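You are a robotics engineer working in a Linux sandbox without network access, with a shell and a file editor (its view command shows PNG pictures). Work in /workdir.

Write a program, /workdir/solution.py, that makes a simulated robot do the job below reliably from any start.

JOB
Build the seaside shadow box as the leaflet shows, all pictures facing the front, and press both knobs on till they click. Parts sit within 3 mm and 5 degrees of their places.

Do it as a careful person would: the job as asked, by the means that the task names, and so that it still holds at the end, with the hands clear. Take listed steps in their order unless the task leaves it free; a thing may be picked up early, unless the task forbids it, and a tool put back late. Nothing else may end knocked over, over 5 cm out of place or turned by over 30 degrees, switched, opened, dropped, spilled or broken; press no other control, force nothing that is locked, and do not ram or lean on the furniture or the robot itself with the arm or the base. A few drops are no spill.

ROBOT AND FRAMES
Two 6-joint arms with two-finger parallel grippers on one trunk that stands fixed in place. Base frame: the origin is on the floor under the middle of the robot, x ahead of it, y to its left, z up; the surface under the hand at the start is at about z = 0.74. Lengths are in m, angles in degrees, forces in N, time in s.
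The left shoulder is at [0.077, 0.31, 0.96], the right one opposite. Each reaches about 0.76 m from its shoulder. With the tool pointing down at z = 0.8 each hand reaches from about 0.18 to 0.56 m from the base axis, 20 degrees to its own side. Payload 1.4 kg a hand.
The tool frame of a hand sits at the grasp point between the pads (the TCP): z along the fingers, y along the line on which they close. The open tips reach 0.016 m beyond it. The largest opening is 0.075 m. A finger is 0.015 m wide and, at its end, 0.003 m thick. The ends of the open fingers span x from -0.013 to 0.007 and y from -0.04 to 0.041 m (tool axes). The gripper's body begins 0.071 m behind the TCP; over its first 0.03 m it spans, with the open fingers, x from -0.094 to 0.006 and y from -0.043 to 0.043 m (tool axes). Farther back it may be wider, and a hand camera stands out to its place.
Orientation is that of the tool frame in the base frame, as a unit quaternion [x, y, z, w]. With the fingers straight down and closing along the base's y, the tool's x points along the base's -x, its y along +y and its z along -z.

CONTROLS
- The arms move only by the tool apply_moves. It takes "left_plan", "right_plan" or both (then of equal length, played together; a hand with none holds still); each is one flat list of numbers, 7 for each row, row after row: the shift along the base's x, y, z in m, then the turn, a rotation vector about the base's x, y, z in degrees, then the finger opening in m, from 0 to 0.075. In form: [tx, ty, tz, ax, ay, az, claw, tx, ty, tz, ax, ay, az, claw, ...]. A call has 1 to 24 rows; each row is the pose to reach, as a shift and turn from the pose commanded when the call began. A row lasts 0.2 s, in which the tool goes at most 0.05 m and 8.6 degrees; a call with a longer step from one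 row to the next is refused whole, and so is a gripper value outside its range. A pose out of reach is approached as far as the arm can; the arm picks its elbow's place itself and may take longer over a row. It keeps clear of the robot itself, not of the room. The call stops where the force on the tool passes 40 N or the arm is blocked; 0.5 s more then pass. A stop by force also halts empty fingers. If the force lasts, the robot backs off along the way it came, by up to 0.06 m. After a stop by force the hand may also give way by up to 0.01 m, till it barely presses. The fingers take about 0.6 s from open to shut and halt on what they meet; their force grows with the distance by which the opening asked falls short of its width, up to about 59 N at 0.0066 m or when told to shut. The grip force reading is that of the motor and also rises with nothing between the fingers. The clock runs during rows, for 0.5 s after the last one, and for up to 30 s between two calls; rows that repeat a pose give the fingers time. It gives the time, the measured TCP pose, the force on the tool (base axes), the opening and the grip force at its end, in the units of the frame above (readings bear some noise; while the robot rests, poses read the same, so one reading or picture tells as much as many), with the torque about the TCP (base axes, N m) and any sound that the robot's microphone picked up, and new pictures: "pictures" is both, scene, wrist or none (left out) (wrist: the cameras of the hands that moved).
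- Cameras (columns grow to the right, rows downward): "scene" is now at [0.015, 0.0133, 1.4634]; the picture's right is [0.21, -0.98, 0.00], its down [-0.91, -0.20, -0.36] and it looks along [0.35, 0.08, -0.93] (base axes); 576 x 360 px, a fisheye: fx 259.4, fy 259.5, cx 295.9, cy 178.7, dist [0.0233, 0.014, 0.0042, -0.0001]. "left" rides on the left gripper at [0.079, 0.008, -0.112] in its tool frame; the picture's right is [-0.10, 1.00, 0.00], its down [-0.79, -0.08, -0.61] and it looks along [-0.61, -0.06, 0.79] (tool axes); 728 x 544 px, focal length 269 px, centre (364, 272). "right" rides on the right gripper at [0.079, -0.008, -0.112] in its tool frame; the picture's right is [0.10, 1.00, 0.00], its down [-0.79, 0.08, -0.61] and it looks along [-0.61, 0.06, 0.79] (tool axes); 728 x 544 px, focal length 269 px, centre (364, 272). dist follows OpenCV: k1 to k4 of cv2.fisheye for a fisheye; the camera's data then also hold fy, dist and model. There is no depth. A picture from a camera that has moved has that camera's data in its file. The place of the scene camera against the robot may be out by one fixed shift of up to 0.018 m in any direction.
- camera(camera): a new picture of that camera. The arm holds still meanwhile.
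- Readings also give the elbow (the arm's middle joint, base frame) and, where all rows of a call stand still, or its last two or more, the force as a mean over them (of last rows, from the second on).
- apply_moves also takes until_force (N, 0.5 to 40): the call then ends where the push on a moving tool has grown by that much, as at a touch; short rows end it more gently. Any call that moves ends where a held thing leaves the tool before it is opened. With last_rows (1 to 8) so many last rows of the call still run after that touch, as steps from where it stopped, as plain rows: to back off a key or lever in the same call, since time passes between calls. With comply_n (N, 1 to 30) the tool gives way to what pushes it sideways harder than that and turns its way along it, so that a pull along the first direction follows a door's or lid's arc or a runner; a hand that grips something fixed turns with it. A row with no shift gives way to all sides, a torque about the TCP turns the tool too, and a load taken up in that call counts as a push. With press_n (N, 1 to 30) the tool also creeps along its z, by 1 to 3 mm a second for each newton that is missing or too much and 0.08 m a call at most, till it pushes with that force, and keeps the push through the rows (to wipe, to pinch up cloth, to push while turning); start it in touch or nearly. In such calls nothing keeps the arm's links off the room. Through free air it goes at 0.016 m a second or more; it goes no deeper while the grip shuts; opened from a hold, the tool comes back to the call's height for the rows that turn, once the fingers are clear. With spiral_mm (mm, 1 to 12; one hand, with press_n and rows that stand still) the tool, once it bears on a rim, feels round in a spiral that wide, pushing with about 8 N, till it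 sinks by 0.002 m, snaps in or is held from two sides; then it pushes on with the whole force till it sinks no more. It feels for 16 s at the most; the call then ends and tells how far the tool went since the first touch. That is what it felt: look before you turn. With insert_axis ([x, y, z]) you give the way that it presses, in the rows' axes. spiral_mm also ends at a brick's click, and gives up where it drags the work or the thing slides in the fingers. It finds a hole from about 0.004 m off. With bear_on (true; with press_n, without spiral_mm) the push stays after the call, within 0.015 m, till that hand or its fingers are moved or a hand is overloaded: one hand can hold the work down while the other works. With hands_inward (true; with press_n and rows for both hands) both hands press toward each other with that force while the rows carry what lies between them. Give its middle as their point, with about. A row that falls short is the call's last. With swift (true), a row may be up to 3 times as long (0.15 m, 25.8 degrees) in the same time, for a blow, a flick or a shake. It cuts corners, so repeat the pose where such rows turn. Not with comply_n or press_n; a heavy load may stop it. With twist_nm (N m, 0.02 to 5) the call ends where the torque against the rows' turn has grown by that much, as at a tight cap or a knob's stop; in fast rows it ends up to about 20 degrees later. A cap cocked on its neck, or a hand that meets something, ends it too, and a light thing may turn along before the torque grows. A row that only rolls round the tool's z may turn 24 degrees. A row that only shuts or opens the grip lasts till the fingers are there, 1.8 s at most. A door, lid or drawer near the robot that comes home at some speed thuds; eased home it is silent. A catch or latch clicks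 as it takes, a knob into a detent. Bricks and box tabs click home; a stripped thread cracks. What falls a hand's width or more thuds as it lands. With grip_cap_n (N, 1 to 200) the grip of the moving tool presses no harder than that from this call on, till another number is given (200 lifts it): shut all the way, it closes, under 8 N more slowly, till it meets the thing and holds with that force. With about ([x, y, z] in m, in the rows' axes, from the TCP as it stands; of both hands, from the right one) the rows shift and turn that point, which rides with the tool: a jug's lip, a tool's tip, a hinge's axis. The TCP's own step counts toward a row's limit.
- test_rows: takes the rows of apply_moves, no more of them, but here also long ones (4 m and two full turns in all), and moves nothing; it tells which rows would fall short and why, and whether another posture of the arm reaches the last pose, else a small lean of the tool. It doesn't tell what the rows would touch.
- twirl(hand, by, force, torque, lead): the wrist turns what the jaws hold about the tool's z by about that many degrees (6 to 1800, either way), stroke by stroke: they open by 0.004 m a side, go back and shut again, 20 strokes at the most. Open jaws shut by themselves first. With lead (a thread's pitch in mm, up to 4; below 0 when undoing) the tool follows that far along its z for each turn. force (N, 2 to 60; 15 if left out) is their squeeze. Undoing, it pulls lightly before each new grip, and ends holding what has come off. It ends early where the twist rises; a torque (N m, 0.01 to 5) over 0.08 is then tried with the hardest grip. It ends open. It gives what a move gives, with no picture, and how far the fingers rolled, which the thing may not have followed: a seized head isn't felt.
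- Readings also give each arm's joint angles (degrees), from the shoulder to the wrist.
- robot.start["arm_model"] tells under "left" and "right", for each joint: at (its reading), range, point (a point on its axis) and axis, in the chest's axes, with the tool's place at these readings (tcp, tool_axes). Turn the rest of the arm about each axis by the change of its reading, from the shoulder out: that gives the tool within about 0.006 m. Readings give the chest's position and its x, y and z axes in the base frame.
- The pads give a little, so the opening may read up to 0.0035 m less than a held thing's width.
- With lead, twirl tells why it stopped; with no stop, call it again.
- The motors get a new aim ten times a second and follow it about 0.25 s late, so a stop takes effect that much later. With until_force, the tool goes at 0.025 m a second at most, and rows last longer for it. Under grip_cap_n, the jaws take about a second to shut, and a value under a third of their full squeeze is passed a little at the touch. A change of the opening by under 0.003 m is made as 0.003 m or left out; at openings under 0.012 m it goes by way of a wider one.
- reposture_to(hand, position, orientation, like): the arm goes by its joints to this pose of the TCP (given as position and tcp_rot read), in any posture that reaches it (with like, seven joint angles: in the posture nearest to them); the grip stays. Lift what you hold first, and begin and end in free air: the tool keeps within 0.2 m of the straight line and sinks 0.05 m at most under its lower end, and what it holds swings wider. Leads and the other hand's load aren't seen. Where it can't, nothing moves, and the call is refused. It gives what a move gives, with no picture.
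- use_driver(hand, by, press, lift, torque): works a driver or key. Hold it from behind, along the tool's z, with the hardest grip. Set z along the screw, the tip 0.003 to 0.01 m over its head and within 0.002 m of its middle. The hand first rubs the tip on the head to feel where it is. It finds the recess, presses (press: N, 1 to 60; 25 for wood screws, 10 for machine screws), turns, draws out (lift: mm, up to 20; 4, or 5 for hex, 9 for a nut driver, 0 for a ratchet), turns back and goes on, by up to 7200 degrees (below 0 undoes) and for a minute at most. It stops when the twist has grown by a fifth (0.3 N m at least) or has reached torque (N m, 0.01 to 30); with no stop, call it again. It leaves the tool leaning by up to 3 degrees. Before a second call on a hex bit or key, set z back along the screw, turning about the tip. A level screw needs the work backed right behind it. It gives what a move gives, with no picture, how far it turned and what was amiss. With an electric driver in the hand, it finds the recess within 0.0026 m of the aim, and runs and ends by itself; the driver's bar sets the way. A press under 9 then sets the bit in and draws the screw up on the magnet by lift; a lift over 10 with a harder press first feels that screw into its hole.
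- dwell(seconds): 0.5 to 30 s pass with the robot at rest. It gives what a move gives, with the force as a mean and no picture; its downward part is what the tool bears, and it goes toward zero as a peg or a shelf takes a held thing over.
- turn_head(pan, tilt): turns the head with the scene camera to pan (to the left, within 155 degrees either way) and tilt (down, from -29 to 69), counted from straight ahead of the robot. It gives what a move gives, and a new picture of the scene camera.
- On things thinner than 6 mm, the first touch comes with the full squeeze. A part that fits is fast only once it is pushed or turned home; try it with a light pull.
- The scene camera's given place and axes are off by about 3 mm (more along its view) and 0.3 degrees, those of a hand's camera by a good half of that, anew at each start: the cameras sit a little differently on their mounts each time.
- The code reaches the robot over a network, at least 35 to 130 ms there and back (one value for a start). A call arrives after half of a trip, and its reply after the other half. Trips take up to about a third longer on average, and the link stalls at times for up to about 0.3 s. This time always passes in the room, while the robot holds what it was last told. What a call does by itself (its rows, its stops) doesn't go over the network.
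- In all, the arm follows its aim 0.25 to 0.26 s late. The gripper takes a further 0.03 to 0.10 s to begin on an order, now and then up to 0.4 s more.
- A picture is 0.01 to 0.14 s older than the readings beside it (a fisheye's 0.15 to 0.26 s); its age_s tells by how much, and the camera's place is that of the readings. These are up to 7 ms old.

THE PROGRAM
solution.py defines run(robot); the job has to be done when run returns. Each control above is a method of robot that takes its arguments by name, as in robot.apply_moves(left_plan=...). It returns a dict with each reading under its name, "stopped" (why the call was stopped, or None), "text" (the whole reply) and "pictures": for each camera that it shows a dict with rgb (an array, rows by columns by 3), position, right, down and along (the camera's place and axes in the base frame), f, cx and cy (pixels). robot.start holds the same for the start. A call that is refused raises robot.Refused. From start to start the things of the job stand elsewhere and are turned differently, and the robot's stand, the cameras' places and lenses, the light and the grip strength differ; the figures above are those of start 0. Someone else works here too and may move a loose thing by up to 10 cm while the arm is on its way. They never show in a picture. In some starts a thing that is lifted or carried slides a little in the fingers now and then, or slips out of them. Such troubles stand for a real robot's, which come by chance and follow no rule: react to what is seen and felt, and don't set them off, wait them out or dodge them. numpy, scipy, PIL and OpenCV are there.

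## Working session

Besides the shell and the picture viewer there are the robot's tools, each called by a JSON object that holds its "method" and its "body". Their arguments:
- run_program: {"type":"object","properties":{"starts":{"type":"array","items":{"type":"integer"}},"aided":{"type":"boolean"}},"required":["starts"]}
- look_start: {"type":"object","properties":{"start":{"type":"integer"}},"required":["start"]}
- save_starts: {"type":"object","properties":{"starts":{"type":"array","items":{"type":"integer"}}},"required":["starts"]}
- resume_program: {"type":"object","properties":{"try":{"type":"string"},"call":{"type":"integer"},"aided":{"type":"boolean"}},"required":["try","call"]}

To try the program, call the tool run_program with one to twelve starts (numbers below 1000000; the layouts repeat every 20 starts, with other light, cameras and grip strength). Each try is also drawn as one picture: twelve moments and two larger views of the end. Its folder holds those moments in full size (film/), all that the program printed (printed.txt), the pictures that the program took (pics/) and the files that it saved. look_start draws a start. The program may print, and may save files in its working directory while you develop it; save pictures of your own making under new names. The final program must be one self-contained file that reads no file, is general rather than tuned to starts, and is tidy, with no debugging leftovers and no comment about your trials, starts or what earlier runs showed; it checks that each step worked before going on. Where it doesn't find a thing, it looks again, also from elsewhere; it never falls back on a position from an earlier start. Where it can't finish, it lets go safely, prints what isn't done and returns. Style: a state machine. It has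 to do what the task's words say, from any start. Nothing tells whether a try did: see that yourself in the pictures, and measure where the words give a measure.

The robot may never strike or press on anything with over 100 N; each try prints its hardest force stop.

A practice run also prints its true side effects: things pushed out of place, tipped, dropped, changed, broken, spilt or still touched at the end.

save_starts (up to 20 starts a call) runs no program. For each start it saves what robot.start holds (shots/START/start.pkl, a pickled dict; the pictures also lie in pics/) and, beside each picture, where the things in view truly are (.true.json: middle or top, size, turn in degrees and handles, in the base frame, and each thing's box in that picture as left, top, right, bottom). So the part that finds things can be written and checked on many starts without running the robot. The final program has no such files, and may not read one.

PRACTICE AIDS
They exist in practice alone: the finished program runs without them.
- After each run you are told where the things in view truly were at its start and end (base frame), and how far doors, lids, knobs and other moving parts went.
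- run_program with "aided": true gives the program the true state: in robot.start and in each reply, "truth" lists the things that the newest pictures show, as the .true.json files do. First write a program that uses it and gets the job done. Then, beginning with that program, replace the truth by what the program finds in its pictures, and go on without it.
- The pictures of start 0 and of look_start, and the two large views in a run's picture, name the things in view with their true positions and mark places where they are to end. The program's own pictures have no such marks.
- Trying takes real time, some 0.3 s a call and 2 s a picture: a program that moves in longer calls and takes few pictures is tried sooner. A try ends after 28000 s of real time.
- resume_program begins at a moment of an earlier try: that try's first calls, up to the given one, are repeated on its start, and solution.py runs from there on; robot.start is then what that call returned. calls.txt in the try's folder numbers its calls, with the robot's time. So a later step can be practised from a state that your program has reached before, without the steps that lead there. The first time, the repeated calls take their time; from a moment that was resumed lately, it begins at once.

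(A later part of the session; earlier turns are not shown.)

```bash
cd /workdir && cat src/40_parts.py src/50_belief.py src/55_view.py
```

```text
# ---------------------------------------------------------------------------
# The kit. Every part has x to the right, y to the back and z up from its foot (mm).
# ---------------------------------------------------------------------------
TABLE_Z = 0.74
BOARD_TOP, FLOOR_TOP, POST_TOP, PIN_TOP, LID_THICKNESS, SOCKET_DEPTH = 7.0, 12.0, 103.0, 118.5, 5.8, 8.6
PINS = (np.array([-80.5, -54.5]), np.array([80.5, 54.5]))

TABLE_COLOUR, SAND, SEA, BEECH = (200, 172, 130), (200, 182, 124), (72, 142, 190), (205, 172, 122)
WALNUT, WALNUT_TOP, PLYWOOD, SLATE = (128, 82, 54), (158, 110, 80), (150, 112, 80), (104, 108, 112)
WHITE, RED, YELLOW, GREEN = (235, 230, 222), (180, 42, 44), (220, 175, 45), (80, 150, 70)
PALE_BLUE, TEAL, NAVY, CHARCOAL = (170, 205, 225), (85, 165, 165), (35, 85, 150), (62, 62, 64)


def rectangle(x0, x1, z0, z1):
    return [(x0, z0), (x1, z0), (x1, z1), (x0, z1)]


def stroke(a, b, width):
    a, b = np.array(a, float), np.array(b, float)
    side = np.array([b[1] - a[1], a[0] - b[0]]) * width / 2 / np.linalg.norm(b - a)
    return [a - side, b - side, b + side, a + side]


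def plate(pieces, paint=(), edge=PLYWOOD, back=PLYWOOD):
    """A 4 mm plate from convex (outline, colour) pieces, with painted shapes on its front."""
    mesh = Mesh()
    for outline, colour in pieces:
        mesh.loft([(x, -2, z) for x, z in outline], [(x, 2, z) for x, z in outline], edge, (colour, back or colour))
    for layer, (outline, colour) in enumerate(paint):
        for side in (-1, 1)[:1 if back else 2]:
            mesh.face([(x, side * (2.02 + 0.002 * layer), z) for x, z in outline], colour, (0, side, 0))
    return mesh


def tab(length, colour=PLYWOOD, height=9.5):
    return rectangle(-length / 2, length / 2, 0, height), colour


def breakers(length, count, top, drop, colour, foam, tab_length):
    width = length / count
    arc = [(width / 2 * s, top - drop * s * s) for s in np.linspace(1, -1, 7)]
    pieces, paint = [tab(tab_length)], []
    for middle in (np.arange(count) - (count - 1) / 2) * width:
        foot = [(middle - width / 2, 9.5), (middle + width / 2, 9.5)]
        pieces.append((foot + [(middle + x, z) for x, z in arc], foam))
        paint.append((foot + [(middle + x, z - 2.6) for x, z in arc], colour))
    return plate(pieces, paint)


def huts_mesh():
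    pieces, paint = [tab(30)], []
    for x, colour in ((-20, RED), (0, YELLOW), (20, GREEN)):
        foot = [(x - 10, 9.5), (x + 10, 9.5)]
        pieces.append((foot + [(x + 10, 35.7), (x, 45), (x - 10, 35.7)], WHITE))
        paint += [(foot + [(x + 10, 33.2), (x, 42.3), (x - 10, 33.2)], colour),
                  (rectangle(x - 4.2, x + 4.2, 13.2, 32), WHITE), (disc(x, 37.8, 2.1, 8), WHITE)]
    return plate(pieces, paint)


def boat_mesh():
    return plate([tab(18, (45, 110, 160), 21.5), ([(-15, 21.5), (15, 21.5), (22, 31.5), (-22, 31.5)], RED),
                  ([(-20.5, 31.5), (21, 31.5), (11, 47), (-10.6, 47)], WALNUT),
                  ([(-10.6, 47), (11, 47), (1, 62), (-1, 62)], WALNUT)],
                 [([(-18, 32.2), (-1, 32.2), (-1, 59)], YELLOW), ([(1, 31.7), (20, 31.7), (1, 61)], WHITE),
                  ([(-18.5, 27.2), (18.5, 27.2), (19.5, 29), (-19.5, 29)], WHITE)])


def pier_mesh():
    return plate([tab(38), (rectangle(-34, 34, 9.5, 44), (105, 165, 195)), (rectangle(-28, -2, 44, 54), WHITE),
                  ([(-30, 54), (0, 54), (-9, 61), (-21, 61)], GREEN)],
                 [(rectangle(-34, 34, 40, 44), WALNUT)]
                 + [(rectangle(x - 1.2, x + 1.2, 9.5, 40), WALNUT) for x in range(-30, 31, 10)]
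                 + [(rectangle(x - 1.5, x + 1.5, 46, 52), (35, 55, 90)) for x in (-24, -18, -12, -6)])


def lighthouse_mesh():
    def band(z0, z1):
        a, b = (10.3 - (z - 25) * 4 / 45 for z in (z0, z1))
        return [(-a, z0), (a, z0), (b, z1), (-b, z1)]

    return plate([tab(22), ([(-18, 9.5), (18, 9.5), (16, 20), (11, 25), (-12, 25), (-17, 21)], (105, 95, 88)),
                  (band(25, 70), RED), (rectangle(-8.3, 8.3, 70, 73), (35, 32, 30)),
                  (rectangle(-5, 5, 73, 79.7), YELLOW), ([(-6.8, 79.7), (6.8, 79.7), (0, 87)], RED)],
                 [(band(z0, z1), WHITE) for z0, z1 in ((25, 31.7), (39.5, 46.7), (54.5, 61.7))])


def wheel_mesh():
    cabins = disc(0, 58, 23.5, 12)
    return plate([tab(26), (disc(0, 58, 29, 24), PALE_BLUE),
                  ([(-19.7, 9.5), (19.7, 9.5), (10.5, 31.5), (-10.5, 31.5)], PALE_BLUE)],
                 [(stroke((0, 58), (x, 9.5), 2.5), (70, 82, 92)) for x in (-16, 16)]
                 + [(disc(x, z, 3.7, 10), (RED, YELLOW, (125, 75, 165))[k % 3]) for k, (x, z) in enumerate(cabins)]
                 + [(disc(0, 58, 3, 10), RED)])


def side_mesh():
    return plate([(rectangle(-50, 50, 0, 90), WHITE)],
                 [(rectangle(x, x + 8, 0, 90), TEAL) for x in range(-44, 44, 16)], WHITE, None)


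def sky_mesh():
    return plate([(rectangle(-76, 76, 0, 90), (125, 180, 230))],
                 [(rectangle(-76, 76, 0, 30.5), (50, 115, 170)), (disc(15, 73, 9), (245, 210, 70))], BEECH, BEECH)


def pane_mesh():
    """Only the pane's white border is drawn; its middle is clear."""
    border = (rectangle(-76, -66, 0, 90), rectangle(66, 76, 0, 90), rectangle(-66, 66, 83, 90),
              rectangle(-66, 66, 0, 7))
    return plate([(outline, WHITE) for outline in border], (), (150, 158, 158), (175, 178, 176))


def add_socket(mesh, x, y, z, length, height, colour, floor, slot=4.7, wall=3.0, lead=1.0):
    def ring(grow, level):
        a, b = (length + slot - 4) / 2 + grow, slot / 2 + grow
        return np.array([(u, v, level) for u, v in rectangle(x - a, x + a, y - b, y + b)])

    rings = [ring(wall, z), ring(wall, z + height), ring(lead, z + height), ring(0, z + height - 1.5 * lead),
             ring(0, z + 0.05)]
    up = np.array([0, 0, 1])
    for k, outward in enumerate(np.array([(-1, 0, 0), (0, -1, 0), (1, 0, 0), (0, 1, 0)])):
        for a, b, facing, shade in zip(rings, rings[1:], (outward, up, up, -outward), (0.6, 1, 0.92, 0.42)):
            mesh.face([a[k - 1], a[k], b[k], b[k - 1]], colour, facing, shade)
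    mesh.face(rings[-1], floor, up, 0.7).fill(np.vstack(rings))


def post_mesh():
    """A corner post with its two grooves; its outer corner is at the origin."""
    mesh, neck = Mesh(), POST_TOP - 1.5
    pillars = ((-11.6, 0, -11.6, 0, (1, 0, 1, 0)), (-16, -7.9, -16, -7.9, (0, 1, 0, 1)),
               (-16, -11.6, -3.3, 0, (0, 0, 1, 0)), (-3.3, 0, -16, -11.6, (1, 0, 0, 0)))
    for x0, x1, y0, y1, grooved in pillars:
        low = rectangle(x0, x1, y0, y1)
        high = rectangle(*(np.array([x0, x1, y0, y1]) + 1.2 * np.array(grooved) * (1, -1, 1, -1)))
        for k, (outward, side) in enumerate((((-1, 0, 0), 0), ((0, -1, 0), 2), ((1, 0, 0), 1), ((0, 1, 0), 3))):
            a, b = low[k - 1], low[k]
            mesh.face([(*a, FLOOR_TOP), (*b, FLOOR_TOP), (*b, neck), (*a, neck)], WALNUT, outward,
                      0.25 if grooved[side] else None)
            mesh.face([(*a, neck), (*b, neck), (*high[k], POST_TOP), (*high[k - 1], POST_TOP)], WALNUT, outward)
        mesh.face([(*corner, POST_TOP) for corner in high], WALNUT_TOP, (0, 0, 1))
    return mesh.fill([(-16, -16, FLOOR_TOP), (0, 0, POST_TOP)])


# For each cutout: its mesh, the length of its tab, its holder on the board, its socket in the box,
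# the height to which the fingertips reach down, and how far off its middle they may pinch.
CUTOUTS = {
    "surf": (breakers(128, 7, 25, 4.5, (165, 205, 200), WHITE, 60), 60, (-62, -105), (0, -36), 12, 36),
    "beach huts": (huts_mesh(), 30, (85, -105), (-36, -17), 24, 12),
    "boat": (boat_mesh(), 18, (85, -50), (38, -17), 34, 0),
    "wave": (breakers(132, 6, 36, 4.5, NAVY, (130, 170, 215), 76), 76, (-62, -50), (0, 1), 19, 36),
    "pier": (pier_mesh(), 38, (-75, 10), (-32, 19), 34, 12),
    "lighthouse": (lighthouse_mesh(), 22, (95, 10), (48, 21), 58, 0),
    "big wheel": (wheel_mesh(), 26, (15, 10), (4, 37), 64, 0),
}
SIDE_HOLDERS, SKY_HOLDER, PANE_HOLDER, RAILS = ((66, 85), (-66, 85)), (-30, 115), (-30, 60), (-108, 48)
HOLDER_DEPTH = 12.0


def box_mesh():
    mesh, post = Mesh().block((-88, 88), (-62, 62), (0, FLOOR_TOP), WALNUT, SAND), post_mesh()
    mesh.face([(x, -62.1, z) for x, z in rectangle(-28, 28, 1, 11)], (190, 145, 50), (0, -1, 0))
    for x, y in rectangle(-1, 1, -1, 1):
        mesh.add(post, pose((88 * x * MM, 62 * y * MM, 0), np.diag([x, y, 1.0])))
    for x, y in PINS:
        mesh.drum(x, y, (POST_TOP, PIN_TOP - 2), (3, 3), BEECH, False).drum(x, y, (PIN_TOP - 2, PIN_TOP), (3, 1.8), BEECH)
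    for name, (_, length, _, (x, y), _, _) in CUTOUTS.items():
        add_socket(mesh, x, y, FLOOR_TOP, length, SOCKET_DEPTH,
                   (205, 185, 130) if name in ("surf", "beach huts") else SEA, (120, 105, 80))
    return mesh


def board_mesh(holders, rails=()):
    mesh = Mesh().block((-140, 140), (-140, 140), (0, BOARD_TOP), CHARCOAL, SLATE)
    for (x, y), length, depth in holders:
        add_socket(mesh, x, y, BOARD_TOP, length, depth, BEECH, CHARCOAL)
    for x in rails:
        mesh.block((x - 4, x + 4), (-100, -20), (BOARD_TOP, 15.5), BEECH)
    return mesh


def lid_mesh():
    mesh, top = Mesh(), LID_THICKNESS
    for s in (-1, 1):
        mesh.block((-88, 88), (44 * s, 62 * s), (0, top), WALNUT, WALNUT_TOP)
        mesh.block((68 * s, 88 * s), (-44, 44), (0, top), WALNUT, WALNUT_TOP)
        mesh.block((70 * s, 83.3 * s), (-7, 7), (top, 17), WALNUT)
    for x, y in PINS:
        mesh.face([(*corner, top + 0.05) for corner in disc(x, y, 3.5)], (50, 34, 24), (0, 0, 1))
    return mesh.block((-83, 83), (-7, 7), (17, 27.3), WALNUT, WALNUT_TOP)


def knob_mesh():
    return Mesh().drum(0, 0, (0, 14.3), (9.1, 9.1), RED, False).drum(0, 0, (14.3, 17), (9.1, 6.6), (195, 52, 54))


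def leaflet_mesh():
    """The leaflet on its easel, with its title and pictures as plain patches."""
    patches = [(rectangle(-182, -20, 272, 284), (130, 128, 126)), (rectangle(-143, -58, 18, 80), (140, 112, 95)),
               (rectangle(52, 148, 14, 80), (155, 118, 70))]
    patches += [(rectangle(x - 29, x + 29, z, z + 46), (178, 170, 160)) for x in (-150, -50, 50, 150) for z in (102, 186)]
    sheet = plate([(rectangle(-210, 210, 0, 297), WHITE)], patches, WHITE, WHITE)
    return Mesh().add(sheet, turn("x", -30) @ shift(y=2 * MM)).block((-210, 210), (6, 185), (0, 4), WHITE)


# ---------------------------------------------------------------------------
# The hand, in the tool frame (mm)
# ---------------------------------------------------------------------------
FINGER_TIP = 16 * MM
# Up the finger: height, far edge, thickness.
FINGER_PROFILE = np.array([(15.7, -3.8, 2.8), (9.2, -12, 3.9), (-0.8, -21.6, 5.5), (-12.8, -30.8, 7.9),
                           (-25.8, -43.8, 13.3), (-38.8, -53, 18.6), (-50.8, -64, 23.5), (-61, -82, 26)])
MIRROR = pose(matrix=np.diag([1.0, -1.0, 1.0]))
DOWN = pose(matrix=np.diag([-1.0, 1.0, -1.0]))


def finger_rings(heights):
    rings = []
    for z in heights:
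        far, thick = (np.interp(-z, -FINGER_PROFILE[:, 0], FINGER_PROFILE[:, k]) for k in (1, 2))
        inner = (15.7 - z) * 0.038
        rings.append([(far, inner, z), (6.6, inner, z), (6.6, thick, z), (far, 0.2 * inner + 0.8 * thick, z)])
    return np.array(rings)


def finger_mesh():
    mesh, rings = Mesh(), finger_rings(FINGER_PROFILE[:, 0])
    for lower, upper in zip(rings, rings[1:]):
        mesh.loft(lower, upper, (50, 50, 52))
    mesh.shades = [1.0] * len(mesh.shades)
    return mesh


FINGER = finger_mesh()
CARRIAGE = Mesh().block((-94, 8), (-28, 29), (-72, -53), CHARCOAL)
PALM = (Mesh().block((-94, 7), (-50, 50), (-100, -62), CHARCOAL).drum(-44, 0, (-200, -100), (34, 34), CHARCOAL)
        .block((69, 89), (-16, 16), (-140, -124), CHARCOAL))


def hand_items(T, width):
    jaws = T @ shift(y=width / 2), T @ MIRROR @ shift(y=width / 2)
    return [(mesh, jaw) for mesh in (FINGER, CARRIAGE) for jaw in jaws] + [(PALM, T)]


def hand_probes(width):
    """Balls (x, y, z, radius in m) that outline the hand with its camera."""
    rings = finger_rings(np.arange(15.7, -62, -7.0))
    outer = np.vstack([rings[:, 2] + share * (rings[:, 3] - rings[:, 2]) for share in (0, 0.33, 0.67, 1)])
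    outer[:, 1] += width / 2 / MM
    fingers = np.c_[np.vstack([outer, outer * (1, -1, 1)]), np.zeros(2 * len(outer))]
    body = [(x, y, -78, 12) for x in np.linspace(-82, -5, 6) for y in np.linspace(-36, 36, 5)]
    wrist = [(-44, 0, -115, 40), (-44, 0, -165, 45), (20, 0, -122, 8), (45, 0, -120, 8), (82, 0, -117, 22)]
    return np.vstack([fingers, body, wrist]) * MM


# ---------------------------------------------------------------------------
# The belief: where everything is, and how surely (one Kalman filter)
# ---------------------------------------------------------------------------
def sigmas(mm, degrees):
    """Standard deviations of a step, from shifts in mm and turns in degrees (one for all, or one per axis)."""
    return np.r_[np.broadcast_to(mm, 3) * MM, np.radians(np.broadcast_to(degrees, 3))]


def flat(mm, degrees):
    """Standard deviations for a thing that stands on a level surface."""
    return sigmas((mm, mm, 0.1), (0.03, 0.03, degrees))


class Thing:
    """Anything with a pose against a parent (None for the base frame)."""

    def __init__(self, name, mesh, parent, local):
        self.name, self.mesh, self.parent, self.local = name, mesh, parent, local
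        self.slopes, self.span = np.eye(6), None

    def pose(self):
        return self.local if self.parent is None else self.parent.pose() @ self.local

    def item(self):
        return self.mesh, self.pose()

    def advance(self, step):
        self.local = self.local @ nudge(step)

    def rides_on(self, other):
        return self is other or (self.parent is not None and self.parent.rides_on(other))


class Joints(Thing):
    """The tool's pose as the motors read it, corrected by an offset for each joint."""

    def __init__(self, chain):
        super().__init__("joints", None, None, np.eye(4))
        self.chain, self.offsets = chain, np.zeros(6)
        self.reading, self.angles, self.places = chain.tool, chain.rest, None

    def advance(self, step):
        self.offsets = self.offsets + np.degrees(step)
        T, self.places, self.slopes = self.chain.forward(self.angles + self.offsets)
        self.local = self.reading @ inverse(self.chain.forward(self.angles)[0]) @ T

    def read(self, reading, angles):
        self.reading, self.angles = reading, angles
        self.advance(np.zeros(6))


class Belief:
    """The things, and the joint covariance of a small step of each against its parent."""

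    def __init__(self):
        self.things, self.spread = [], np.zeros((0, 0))

    def add(self, thing, sigma):
        size = len(self.spread)
        thing.span, self.spread = slice(size, size + 6), np.pad(self.spread, (0, 6))
        self.things.append(thing)
        self.loosen(thing, sigma)
        return thing

    def loosen(self, thing, sigma, about=np.eye(4)):
        """The thing may have moved by so much, about a frame given in its own."""
        root = adjoint(about) * sigma
        self.spread[thing.span, thing.span] += root @ root.T

    def fade(self, thing, share, sigma):
        """Keeps only a share of what is known of the thing's step."""
        self.spread[thing.span] *= share
        self.spread[:, thing.span] *= share
        self.loosen(thing, sigma * np.sqrt(1 - share ** 2))

    def put(self, thing, parent, local, sigma):
        thing.parent, thing.local = parent, local
        self.fade(thing, 0, sigma)

    def slopes(self, thing):
        """The thing's step, in its own frame, for a unit of each unknown."""
        result, back, link = np.zeros((6, len(self.spread))), inverse(thing.pose()), thing
        while link is not None:
            result[:, link.span] = adjoint(back @ link.pose()) @ link.slopes
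            link = link.parent
        return result

    def slopes_from(self, viewer, thing):
        """The thing's step against a viewer, in the viewer's frame."""
        return adjoint(inverse(viewer.pose()) @ thing.pose()) @ self.slopes(thing) - self.slopes(viewer)

    def attach(self, thing, parent):
        """From now on the thing rides on another parent."""
        before, place = self.slopes(thing), thing.pose()
        thing.parent, thing.local = parent, place if parent is None else inverse(parent.pose()) @ place
        change = np.eye(len(self.spread))
        change[thing.span] += before - self.slopes(thing)
        self.spread = change @ self.spread @ change.T

    def gain(self, rows, noise):
        return self.spread @ rows.T @ np.linalg.inv(rows @ self.spread @ rows.T + np.diag(np.square(noise)))

    def tell(self, rows, surprise, noise):
        """Takes in a measurement: rows times the unknowns are surprise, give or take noise."""
        gain = self.gain(rows, noise)
        self.advance(gain @ surprise)
        self.spread = self.spread - gain @ rows @ self.spread

    def advance(self, step):
        for thing in self.things:
            thing.advance(step[thing.span])

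    def state(self):
        return self.spread.copy(), [dict(vars(thing)) for thing in self.things]

    def restore(self, state):
        self.spread = state[0].copy()
        for thing, values in zip(self.things, state[1]):
            vars(thing).update(values)


# ---------------------------------------------------------------------------
# Seeing: fitting the belief to one picture, and searching it for a thing
# ---------------------------------------------------------------------------
class Match:
    """How well a thing's edges lay on a picture: the number of points, and the share that agreed."""

    def __init__(self, agreement=()):
        self.count = len(agreement)
        self.share = float(np.mean(agreement)) if self.count else 0.0
        self.seen = self.count >= 10 and self.share >= 0.4
        self.missing = self.count >= 20 and not self.seen


class View:
    """One picture, the camera that took it, and the hands that may hide parts of it."""

    def __init__(self, belief, picture, camera, hands):
        self.belief, self.picture, self.camera, self.hands = belief, picture, camera, hands

    def screens(self):
        return [item for hand in self.hands for item in hand.items()]

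    def corners(self, thing):
        """Some of the thing's corners that lie in the picture, in the camera's frame."""
        lens, corners = self.picture.lens, thing.mesh.packed().corners
        points = apply(inverse(self.camera.pose()) @ thing.pose(), corners[::1 + len(corners) // 60])
        pixels = lens.project(points)
        return points[(points[:, 2] > 0.03) & (pixels >= 0).all(1) & (pixels < (lens.width, lens.height)).all(1)]

    def doubt(self, thing):
        """How many pixels the thing may be off in the picture (one standard deviation)."""
        points, moves = self.corners(thing), self.belief.slopes_from(self.camera, thing)
        if not len(points):
            return 0.0
        spread = moves @ self.belief.spread @ moves.T
        rows = [pixel_slopes(points, axis, self.picture.lens.f) for axis in np.eye(2)]
        return np.sqrt(max(((slopes @ spread) * slopes).sum(1).mean() for slopes in rows))

    def rough_step(self, things):
        """A first step that lays the things roughly on the picture, all together."""
        lens, camera = self.picture.lens, self.camera.pose()
        moves = self.belief.slopes_from(self.camera, things[0])
        most = 2.5 * np.degrees(np.sqrt(moves[5] @ self.belief.spread @ moves[5]))
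        reach, items, tries = min(3 * self.doubt(things[0]), 90), [thing.item() for thing in things], []
        for roll in 2.5 * np.arange(-int(most / 2.5), int(most / 2.5) + 1):
            found = slide(self.picture, camera @ turn("z", roll), items, (), (), reach)
            if found:
                tries.append((*found, roll))
        if not tries:
            return np.zeros(len(self.belief.spread))
        _, pixels, middle, roll = max(tries, key=lambda found: found[0])
        before = apply(turn("z", roll), middle)
        rows = np.vstack([pixel_slopes(before, np.eye(2), lens.f), np.eye(6)[5]]) @ moves
        surprise = np.r_[(lens.project(middle) - lens.project(before))[0] + pixels, -np.radians(roll)]
        return self.belief.gain(rows, (1, 1, np.radians(1))) @ surprise

    def study(self, things, others=(), doubt=None):
        """Fits the belief to the things' edges, the first thing being the main one. Gives each thing's Match."""
        belief, matches = self.belief, {thing: Match() for thing in things}
        things = [thing for thing in things if len(self.corners(thing))]
        if not things:
            return matches
        before, prior = belief.state(), np.linalg.inv(belief.spread)
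        step, information = np.zeros(len(prior)), 0
        if doubt is None:
            doubt = self.doubt(things[0])
            if doubt > 5:
                step = self.rough_step([thing for thing in things if not thing.rides_on(self.camera.parent)] or things)
        levels = [(4, 4), (2, 4), (2, 3), (1, 3), (1, 2)] if doubt > 2.5 else [(2, 4), (1, 3), (1, 2)]
        for shrink, reach in levels:
            belief.restore(before)
            belief.advance(step)
            camera = self.camera.pose()
            edges = Edges(self.picture, camera, [thing.item() for thing in things],
                          [thing.item() for thing in others], self.screens(), shrink, reach)
            if not edges.count:
                continue
            maps = np.array([belief.slopes_from(self.camera, thing) for thing in things])
            blurs = [self.blur(inverse(camera) @ thing.pose()) for thing in things]
            result = edges.solve(maps, blurs, prior, step, [True] * len(things))
            if (shrink, reach) == levels[-1]:
                matches.update({thing: Match(result[2][edges.item == k]) for k, thing in enumerate(things)})
                result = edges.solve(maps, blurs, prior, step, [matches[thing].seen for thing in things])
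                information = result[1]
            step = result[0]
        belief.restore(before)
        if any(match.seen for match in matches.values()):
            belief.advance(step)
            belief.spread = np.linalg.inv(prior + information)
        return matches

    def blur(self, place):
        """The spread of a thing's pose that one picture leaves, for faults of the lens and of the model."""
        root = adjoint(place) * sigmas(0.1 + 0.25 * np.linalg.norm(place[:3, 3]) / self.picture.lens.f / MM, 0.08)
        return root @ root.T

    def on_level(self, pixels, z):
        """Where the rays through the pixels meet a height."""
        camera = self.camera.pose()
        rays = self.picture.lens.rays(pixels) @ camera[:3, :3].T
        return camera[:3, 3] + rays * ((z - camera[2, 3]) / np.minimum(rays[:, 2], -0.05))[:, None]

    def slid(self, things, guess, distance, shrink):
        """The best match of the things when the first is slid over its level from a guess: score and pose."""
        camera, lens = self.camera.pose(), self.picture.lens
        move = guess @ inverse(things[0].pose())
        reach = min(distance * lens.f / np.linalg.norm(guess[:3, 3] - camera[:3, 3]), 120)
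        found = slide(self.picture, camera, [(thing.mesh, move @ thing.pose()) for thing in things], (), (), reach, shrink)
        if not found:
            return -1.0, guess
        middle = apply(camera, found[2])
        return found[0], shift(*self.on_level(lens.project(found[2]) + found[1], middle[2])[0] - middle) @ guess

    def search(self, things, guesses, distance, sigma, others=(), keep=4):
        """Seeks the first thing, with those riding on it, within a distance of the guessed poses.

        If it is found the belief takes it in. Gives its Match.
        """
        belief, thing = self.belief, things[0]
        size = np.ptp(thing.mesh.packed().corners, axis=0).max()
        span = size * self.picture.lens.f / np.linalg.norm(guesses[0][:3, 3] - self.camera.pose()[:3, 3]) if guesses else 0
        shrink = 4 if span > 200 else 2 if span > 50 else 1
        ranked = sorted((self.slid(things, guess, distance, shrink) for guess in guesses), key=lambda pair: -pair[0])
        ranked = sorted((self.slid(things, guess, 0.02, max(shrink // 2, 1)) for _, guess in ranked[:3 * keep]),
                        key=lambda pair: -pair[0])
        before, tried = belief.state(), []
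        best = 0, Match(), before
        for _, guess in ranked:
            if len(tried) < keep and all(np.greater(gap(guess, other), (0.01, 8)).any() for other in tried):
                tried.append(guess)
                belief.restore(before)
                belief.put(thing, None, guess, sigma)
                matches = self.study(things, others, doubt=3 if shrink > 2 else 0)
                merit = np.average([match.share for match in matches.values()],
                                   weights=[match.count + 1e-9 for match in matches.values()])
                if matches[thing].seen and merit > best[0]:
                    best = merit, matches[thing], belief.state()
        belief.restore(best[2])
        return best[1]

    def red_spots(self, z, diameter):
        """The places, on a level, of red patches of about that size."""
        rgb = cv2.GaussianBlur(self.picture.rgb, (0, 0), 0.7).astype(np.float32)
        red = (rgb[..., 0] > 1.75 * rgb[..., 1] + 8) & (rgb[..., 0] > 1.6 * rgb[..., 2] + 8)
        count, _, stats, middles = cv2.connectedComponentsWithStats(red.astype(np.uint8))
        if count < 2:
            return []
        places, camera = self.on_level(middles[1:], z), self.camera.pose()
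        across = diameter * self.picture.lens.f / ((places - camera[:3, 3]) @ camera[:3, 2])
        fill = stats[1:, cv2.CC_STAT_AREA] / across ** 2
        return list(places[(fill > 0.2) & (fill < 2.6)])
```

```bash
cd /workdir && cat src/60_arm.py src/65_kit.py
```

```text
# ---------------------------------------------------------------------------
# Moving an arm
# ---------------------------------------------------------------------------
class Trouble(Exception):
    """A step did not work out."""


class Obstacles:
    """The bounding boxes of some (mesh, pose) items."""
    FAR = 0.04

    def __init__(self, items):
        solids = [(inverse(T @ middle), half) for mesh, T in items for middle, half in mesh.solids]
        self.frames = np.array([frame for frame, _ in solids]).reshape(-1, 4, 4)
        self.halves = np.array([half for _, half in solids]).reshape(-1, 3)

    def distances(self, points, chosen=slice(None)):
        frames = self.frames[chosen]
        beyond = np.abs(points @ frames[:, :3, :3].transpose(0, 2, 1) + frames[:, None, :3, 3]) - self.halves[chosen, None]
        return np.linalg.norm(np.maximum(beyond, 0), axis=2) + np.minimum(beyond.max(2), 0)

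    def clearance(self, T, probes):
        """The least gap, up to FAR, between the boxes and balls (x, y, z, radius) given in the frame T."""
        points = apply(T, probes[:, :3])
        low, high = points.min(0), points.max(0)
        frames = self.frames
        middles = -(frames[:, None, :3, 3] @ frames[:, :3, :3])[:, 0]
        extents = (self.halves[:, None] @ np.abs(frames[:, :3, :3]))[:, 0] + self.FAR + probes[:, 3].max()
        near = ((middles + extents > low) & (middles - extents < high)).all(1)
        return min((self.distances(points, near) - probes[:, 3]).min(initial=self.FAR), self.FAR)


class Arm:
    """One arm. All poses that it is given are true ones, as the belief has them."""
    OFFSETS = np.radians([0.5, 0.7, 0.7, 3, 3, 4])
    SLACK = sigmas(1.2, 0.35)
    FRICTION = np.array([0.15, 0.8, 0.2, 0.2, 0.35, 0.25])
    STIFFNESS = np.radians([80, 80, 80, 11, 10, 10])

    def __init__(self, robot, belief, side):
        self.robot, self.belief, self.side, self.chain = robot, belief, side, Chain(robot.start, side)
        self.joints = belief.add(Joints(self.chain), self.OFFSETS)
        self.tool = belief.add(Thing("hand", None, self.joints, np.eye(4)), self.SLACK)
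        self.note(robot.start)
        self.mount = inverse(self.joints.reading) @ camera_pose(robot.start["pictures"][side])
        self.camera = belief.add(Thing("camera", None, self.tool, self.mount), sigmas(1.5, 0.2))
        self.command, self.opening = self.joints.reading, self.width

    def pose(self):
        return self.tool.pose()

    def items(self):
        return hand_items(self.pose(), self.width)

    def links(self):
        """The forearm and the wrist, as rough bars."""
        bars = []
        for a, b in zip(self.joints.places[1:5], self.joints.places[2:6]):
            length = np.linalg.norm(b - a)
            axis = np.cross((0, 0, 1), b - a)
            lean = rotation(axis / (np.linalg.norm(axis) + 1e-9) * np.arccos((b - a)[2] / length))
            bars.append((Mesh().block((-42, 42), (-42, 42), (-30, length / MM + 30), CHARCOAL), pose(a, lean)))
        return bars

    def note(self, reply):
        """Takes in the readings of a reply. What was known of the arm's give fades as it moves."""
        side = self.side
        reading = pose(reply[side + "_position"], Rotation.from_quat(reply[side + "_tcp_rot"]).as_matrix())
        distance, angle = gap(reading, self.joints.reading)
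        travel = distance / 0.25 + angle / 60
        share = np.exp(-travel)
        self.tool.local = nudge(share * step_of(self.tool.local))
        self.belief.fade(self.tool, share, self.SLACK)
        self.belief.loosen(self.joints, self.OFFSETS * 0.03 * np.sqrt(travel))
        self.joints.read(reading, np.array(reply[side + "_joint angles"])[JOINTS])
        self.width, self.reply = reply[side + "_width"], reply

    def solve(self, poses):
        """Joint readings at which the tool truly has these poses, and the degrees to spare."""
        return self.chain.solve(np.asarray(poses) @ inverse(self.tool.local), self.joints.offsets)

    def place(self, angles):
        """The tool's true pose at these joint readings."""
        return self.chain.forward(angles + self.joints.offsets)[0] @ self.tool.local

    def send(self, commands, opening=None, rest=1, pace=0.03, **options):
        """Plays commanded poses, with rows put between them as needed, and holds the last one for some rows."""
        self.opening = self.opening if opening is None else opening
        rows = []
        for a, b in zip([self.command, *commands], commands):
            count = max(1, int(np.ceil(max(np.divide(gap(a, b), (pace, 6))))))
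            rows += [blend(a, b, (k + 1) / count) for k in range(count)]
        rows += [rows[-1] if rows else self.command] * rest
        for first in range(0, len(rows), 22):
            chunk, origin = rows[first:first + 22], self.command
            plan = [[*(T[:3, 3] - origin[:3, 3]), *np.degrees(rotation_vector(T[:3, :3] @ origin[:3, :3].T)), self.opening]
                    for T in chunk]
            reply = self.robot.apply_moves(**{self.side + "_plan": np.ravel(plan).tolist()}, **options)
            self.note(reply)
            self.command = chunk[-1]
            if reply["stopped"] or "out of reach" in reply["text"]:
                self.command = self.joints.reading
                raise Trouble(f"the {self.side} arm was stopped: {reply['stopped'] or 'out of reach'}")

    def drive(self, path, **options):
        """Goes through joint readings, commanding each joint ahead by as much as its friction holds it back."""
        last = self.chain.solve(self.joints.reading)[0]
        lead, commands = self.chain.solve(self.command)[0] - last, []
        for angles in path:
            lead = np.clip(lead + angles - last, -self.FRICTION, self.FRICTION)
            last = angles
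            commands.append(self.chain.forward(np.clip(angles + lead, *(self.chain.limits + (0.5, -0.5)).T))[0])
        self.send(commands, **options)

    def glide(self, poses, pace=0.01, **options):
        """Goes straight from pose to pose."""
        path = []
        for a, b in zip([self.pose(), *poses], poses):
            count = max(1, int(np.ceil(max(np.divide(gap(a, b), (pace, 4))))))
            path += [blend(a, b, (k + 1) / count) for k in range(count)]
        self.drive(self.solve(path)[0], **options)

    def rise(self, height, **options):
        self.glide([shift(z=height) @ self.pose()], **options)

    def error(self, goal, point):
        """The shift of a point of the tool, and the turn, that would bring the tool to the goal."""
        here = self.pose()
        return apply(goal, point) - apply(here, point), rotation_vector(goal[:3, :3] @ here[:3, :3].T)

    def correct(self, move, turned, point, **options):
        """Shifts the command, and turns it about a point of the tool."""
        pivot = apply(self.pose(), point)
        self.send([pose(pivot + move, rotation(turned)) @ shift(*-pivot) @ self.command], **options)

    def settle(self, goal, point=(0, 0, 0), across=0.5 * MM, upright=2 * MM, degrees=0.4, tries=8):
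        """Corrects the command until a point of the tool is where it would be at the goal."""
        for _ in range(tries):
            move, turned = self.error(goal, point)
            level = abs(move[2]) < upright
            if level and np.hypot(*move[:2]) < across and np.degrees(np.abs(turned) / (2, 2, 1)).max() < degrees:
                return True
            self.correct(move * (0.9, 0.9, 0 if level else 0.9), turned * (0.6, 0.6, 0.9), point)
        return False

    def push(self, newtons, point):
        """Presses straight down at a point of the tool, by deflecting the soft joints."""
        angles = self.chain.solve(self.joints.reading)[0]
        force = self.pose()[:3, :3].T @ (0, 0, -newtons)
        torques = self.joints.slopes.T @ np.r_[force, np.cross(point, force)]
        lead = torques / self.STIFFNESS
        self.send([self.chain.forward(angles + lead + np.clip(lead, -self.FRICTION, self.FRICTION))[0]], rest=3, pace=0.008)

    def jaws(self, opening, **options):
        self.send([], opening, rest=4, **options)

    def route(self, goal, obstacles, probes, room=0.022):
        """Joint readings along a clear way to the goal, or None. The way may rise and draw in at either end."""
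        ends = [self.joints.angles, self.solve(goal)[0]]
        places = [self.place(angles) for angles in ends]
        gaps = [obstacles.clearance(T, probes) - 1.5 * MM for T in places]

        def leg(a, b):
            distance, angle = gap(self.place(a), self.place(b))
            count = 1 + int(max(distance / 0.02, angle / 5, np.abs(b - a).max() / 5))
            path = [a + (b - a) * (k + 1) / count for k in range(count)]
            for angles in path:
                T = self.place(angles)
                needed = min(room, *(near + 0.1 * gap(T, end)[0] for near, end in zip(gaps, places)))
                if obstacles.clearance(T, probes) < needed:
                    return None
            return path

        def corners(end):
            inward = (self.chain.points[0] - places[end][:3, 3]) * (1, 1, 0)
            inward /= np.linalg.norm(inward)
            found = []
            for lift, pull in itertools.product((0, 0.03, 0.06, 0.1, 0.15), (0, 0.04, 0.09)):
                angles = self.solve(shift(*inward * pull + (0, 0, lift)) @ places[end])[0]
                angles = np.clip(angles, *(self.chain.limits + (3, -3)).T) if lift or pull else ends[end]
                path = leg(angles, ends[1]) if end else leg(ends[0], angles)
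                if path:
                    found.append((lift + 1.3 * pull, angles, path))
            return found

        for first, last in sorted(itertools.product(corners(0), corners(1)), key=lambda pair: pair[0][0] + pair[1][0]):
            middle = leg(first[1], last[1])
            if middle:
                return [*first[2], first[1], *middle, last[1], *last[2]]
        return None


# ---------------------------------------------------------------------------
# The things of the job, and the ways to hold them
# ---------------------------------------------------------------------------
PINCH = np.array([1.4 * MM, 0, FINGER_TIP])


def at(x, y, z=0.0, yaw=0.0):
    """A level pose, given in mm and degrees."""
    return shift(x * MM, y * MM, z * MM) @ turn("z", yaw)


def grips_at(place, offsets=(0,), leans=(0,), yaws=(0, 180)):
    """Tool poses that pinch across a place's y with the fingertips, each with how awkward it is."""
    return [(place @ at(offset, 0, 0, yaw) @ turn("y", lean) @ DOWN @ shift(*-PINCH), 0.07 * abs(lean) + 0.02 * abs(offset))
            for offset in offsets for lean in leans for yaw in yaws]


class Part(Thing):
    """A thing to be built in.

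    seat is its pose in the box, and turns are the yaws under which it looks the same. entry is how far
    above the seat it meets its socket, grooves or pins, and depth how deep it stands in its holder.
    """

    def __init__(self, name, mesh, side, grips, thickness, seat, entry, depth=0.0, turns=(0,)):
        super().__init__(name, mesh, None, np.eye(4))
        self.side, self.seat, self.turns = side, seat, [turn("z", yaw) for yaw in turns]
        self.thickness, self.entry, self.depth = thickness * MM, entry * MM, depth * MM
        self.height = mesh.packed().corners[:, 2].max()
        self.skin = np.pad(mesh.skin(), ((0, 0), (0, 1)))
        body, own = hand_probes(0), Obstacles([(mesh, np.eye(4))])
        self.grips = [(grip, cost) for grip, cost in grips if own.clearance(grip, body[body[:, 3] > 0]) > 0.012]
        self.board = self.holder = None


IN_SLOT = sigmas((0.25, 0.2, 0.15), (1.0, 0.15, 0.3))
LOOSE = sigmas((10, 10, 6), (5, 5, 8))


class Kit:
    """Everything on the table. The parts are listed in the leaflet's order."""

    def __init__(self, belief):
        self.belief, self.parts, self.found = belief, [], []
        self.box, self.leaflet = self.add("box", box_mesh()), self.add("leaflet", leaflet_mesh())
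        leans = (0, 15, -15, 30, -30, 45, -45)
        slots = [(holder, length, 9.5) for _, length, holder, _, _, _ in CUTOUTS.values()]
        slots += [(holder, 100, HOLDER_DEPTH) for holder in SIDE_HOLDERS]
        long_slots = [(holder, 152, HOLDER_DEPTH) for holder in (SKY_HOLDER, PANE_HOLDER)]
        self.boards = {"left": self.add("cutout board", board_mesh(slots)),
                       "right": self.add("panel board", board_mesh(long_slots, RAILS))}

        for name, (mesh, _, holder, socket, height, reach) in CUTOUTS.items():
            grips = grips_at(at(0, 0, height), np.unique(np.linspace(-reach, reach, 7 if reach > 20 else 3)), leans[:5])
            self.stand(Part(name, mesh, "left", grips, 4, at(*socket, FLOOR_TOP), SOCKET_DEPTH, 9.5), holder)
        grooves, grips = POST_TOP - FLOOR_TOP, grips_at(at(0, 0, 72), (0, 20, -20), leans, (0,))
        for name, x, holder in zip(("left side panel", "right side panel"), (-82.4, 82.4), SIDE_HOLDERS):
            seat = at(x, 0, FLOOR_TOP, 90)
            self.stand(Part(name, side_mesh(), "left", grips, 4, seat, grooves, HOLDER_DEPTH, (0, 180)), holder)
        grips = grips_at(at(0, 0, 72), (0, 25, -25), leans)
        for name, mesh, y, holder in (("sky", sky_mesh(), 56.4, SKY_HOLDER), ("pane", pane_mesh(), -56.4, PANE_HOLDER)):
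            self.stand(Part(name, mesh, "right", grips, 4, at(0, y, FLOOR_TOP), grooves, HOLDER_DEPTH), holder)
        self.lid = Part("top frame", lid_mesh(), "right", grips_at(at(0, 0, 17), (0, 12, -12), leans[:5], (0,)), 14,
                        at(0, 0, POST_TOP), PIN_TOP - POST_TOP, turns=(0, 180))
        lid_top = POST_TOP + LID_THICKNESS
        self.knobs = [Part(name, knob_mesh(), "right", grips_at(at(0, 0, 5), (0,), leans[:3], (0,)), 18,
                           at(*pin, lid_top), PIN_TOP - lid_top, turns=range(0, 360, 30))
                      for name, pin in zip(("front knob", "back knob"), PINS)]
        self.parts += [belief.add(part, LOOSE) for part in (self.lid, *self.knobs)]

        posts = [at(80 * x, 54 * y, POST_TOP - 16, yaw) for x, y in rectangle(-1, 1, -1, 1) for yaw in (0, 90)]
        self.handles = {self.box: [(post, 16 * MM) for post in posts],
                        self.boards["left"]: [(at(*holder, BOARD_TOP + 3), 10.7 * MM) for holder, _, _ in slots],
                        self.boards["right"]: [(at(x, y, BOARD_TOP + 3, 90), 8 * MM) for x in RAILS for y in (-35, -85)]}

    def add(self, name, mesh):
        return self.belief.add(Thing(name, mesh, None, np.eye(4)), LOOSE)

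    def stand(self, part, holder):
        part.board, part.holder = self.boards[part.side], at(*holder, BOARD_TOP)
        part.parent, part.local = part.board, part.holder
        self.parts.append(self.belief.add(part, IN_SLOT))

    def with_riders(self, thing):
        return [thing] + [part for part in self.parts if part is not thing and part.rides_on(thing)]

    def things(self):
        """The things whose places are known."""
        return [thing for thing in (self.box, *self.boards.values(), self.leaflet, *self.parts)
                if any(thing.rides_on(other) for other in self.found)]

    def level(self, place):
        """The height of the surface, board or table, at a place."""
        for board in self.boards.values():
            if board in self.found and np.abs(apply(inverse(board.pose()), place)[:2]).max() < 0.14:
                return TABLE_Z + BOARD_TOP * MM
        return TABLE_Z

    def seek(self, view, thing, middle, distance):
        """Searches a picture for a thing within a distance of a place. Tells whether it was found."""
        things, upright = self.with_riders(thing), turn("z", -90)
        others = [other for other in self.things() if other not in things]
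        if thing in self.knobs:
            spots = [spot for spot in view.red_spots(TABLE_Z + 0.018, 0.018)
                     if np.hypot(*(spot - middle)[:2]) < distance and not self.crowded(spot, others)]
            guesses, reach, sigma = [shift(*spot[:2], self.level(spot)) for spot in spots], 0.005, flat(4, 0.1)
        else:
            if thing is self.lid:
                yaws, z, sigma = range(0, 180, 12), TABLE_Z + 0.012, LOOSE
            else:
                yaws, z, sigma = range(0, 360, 12) if thing is self.box else range(-15, 16, 5), TABLE_Z, flat(10, 8)
            spots = np.arange(-int(distance / 0.18), int(distance / 0.18) + 1) * 0.2
            guesses = [shift(middle[0], middle[1] + y, z) @ turn("z", yaw) @ upright for yaw in yaws for y in spots]
            reach = min(distance, 0.17)
        found = view.search(things, guesses, reach, sigma, others).seen
        if found and thing not in self.found:
            self.found.append(thing)
        return found

    def crowded(self, spot, others):
        """Whether a red patch there belongs to another knob or to a cutout."""
        return any(np.hypot(*(spot - thing.pose()[:3, 3])[:2]) < (0.012 if thing in self.knobs else 0.05)
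                   for thing in others if thing in self.knobs or thing.name in CUTOUTS)
```

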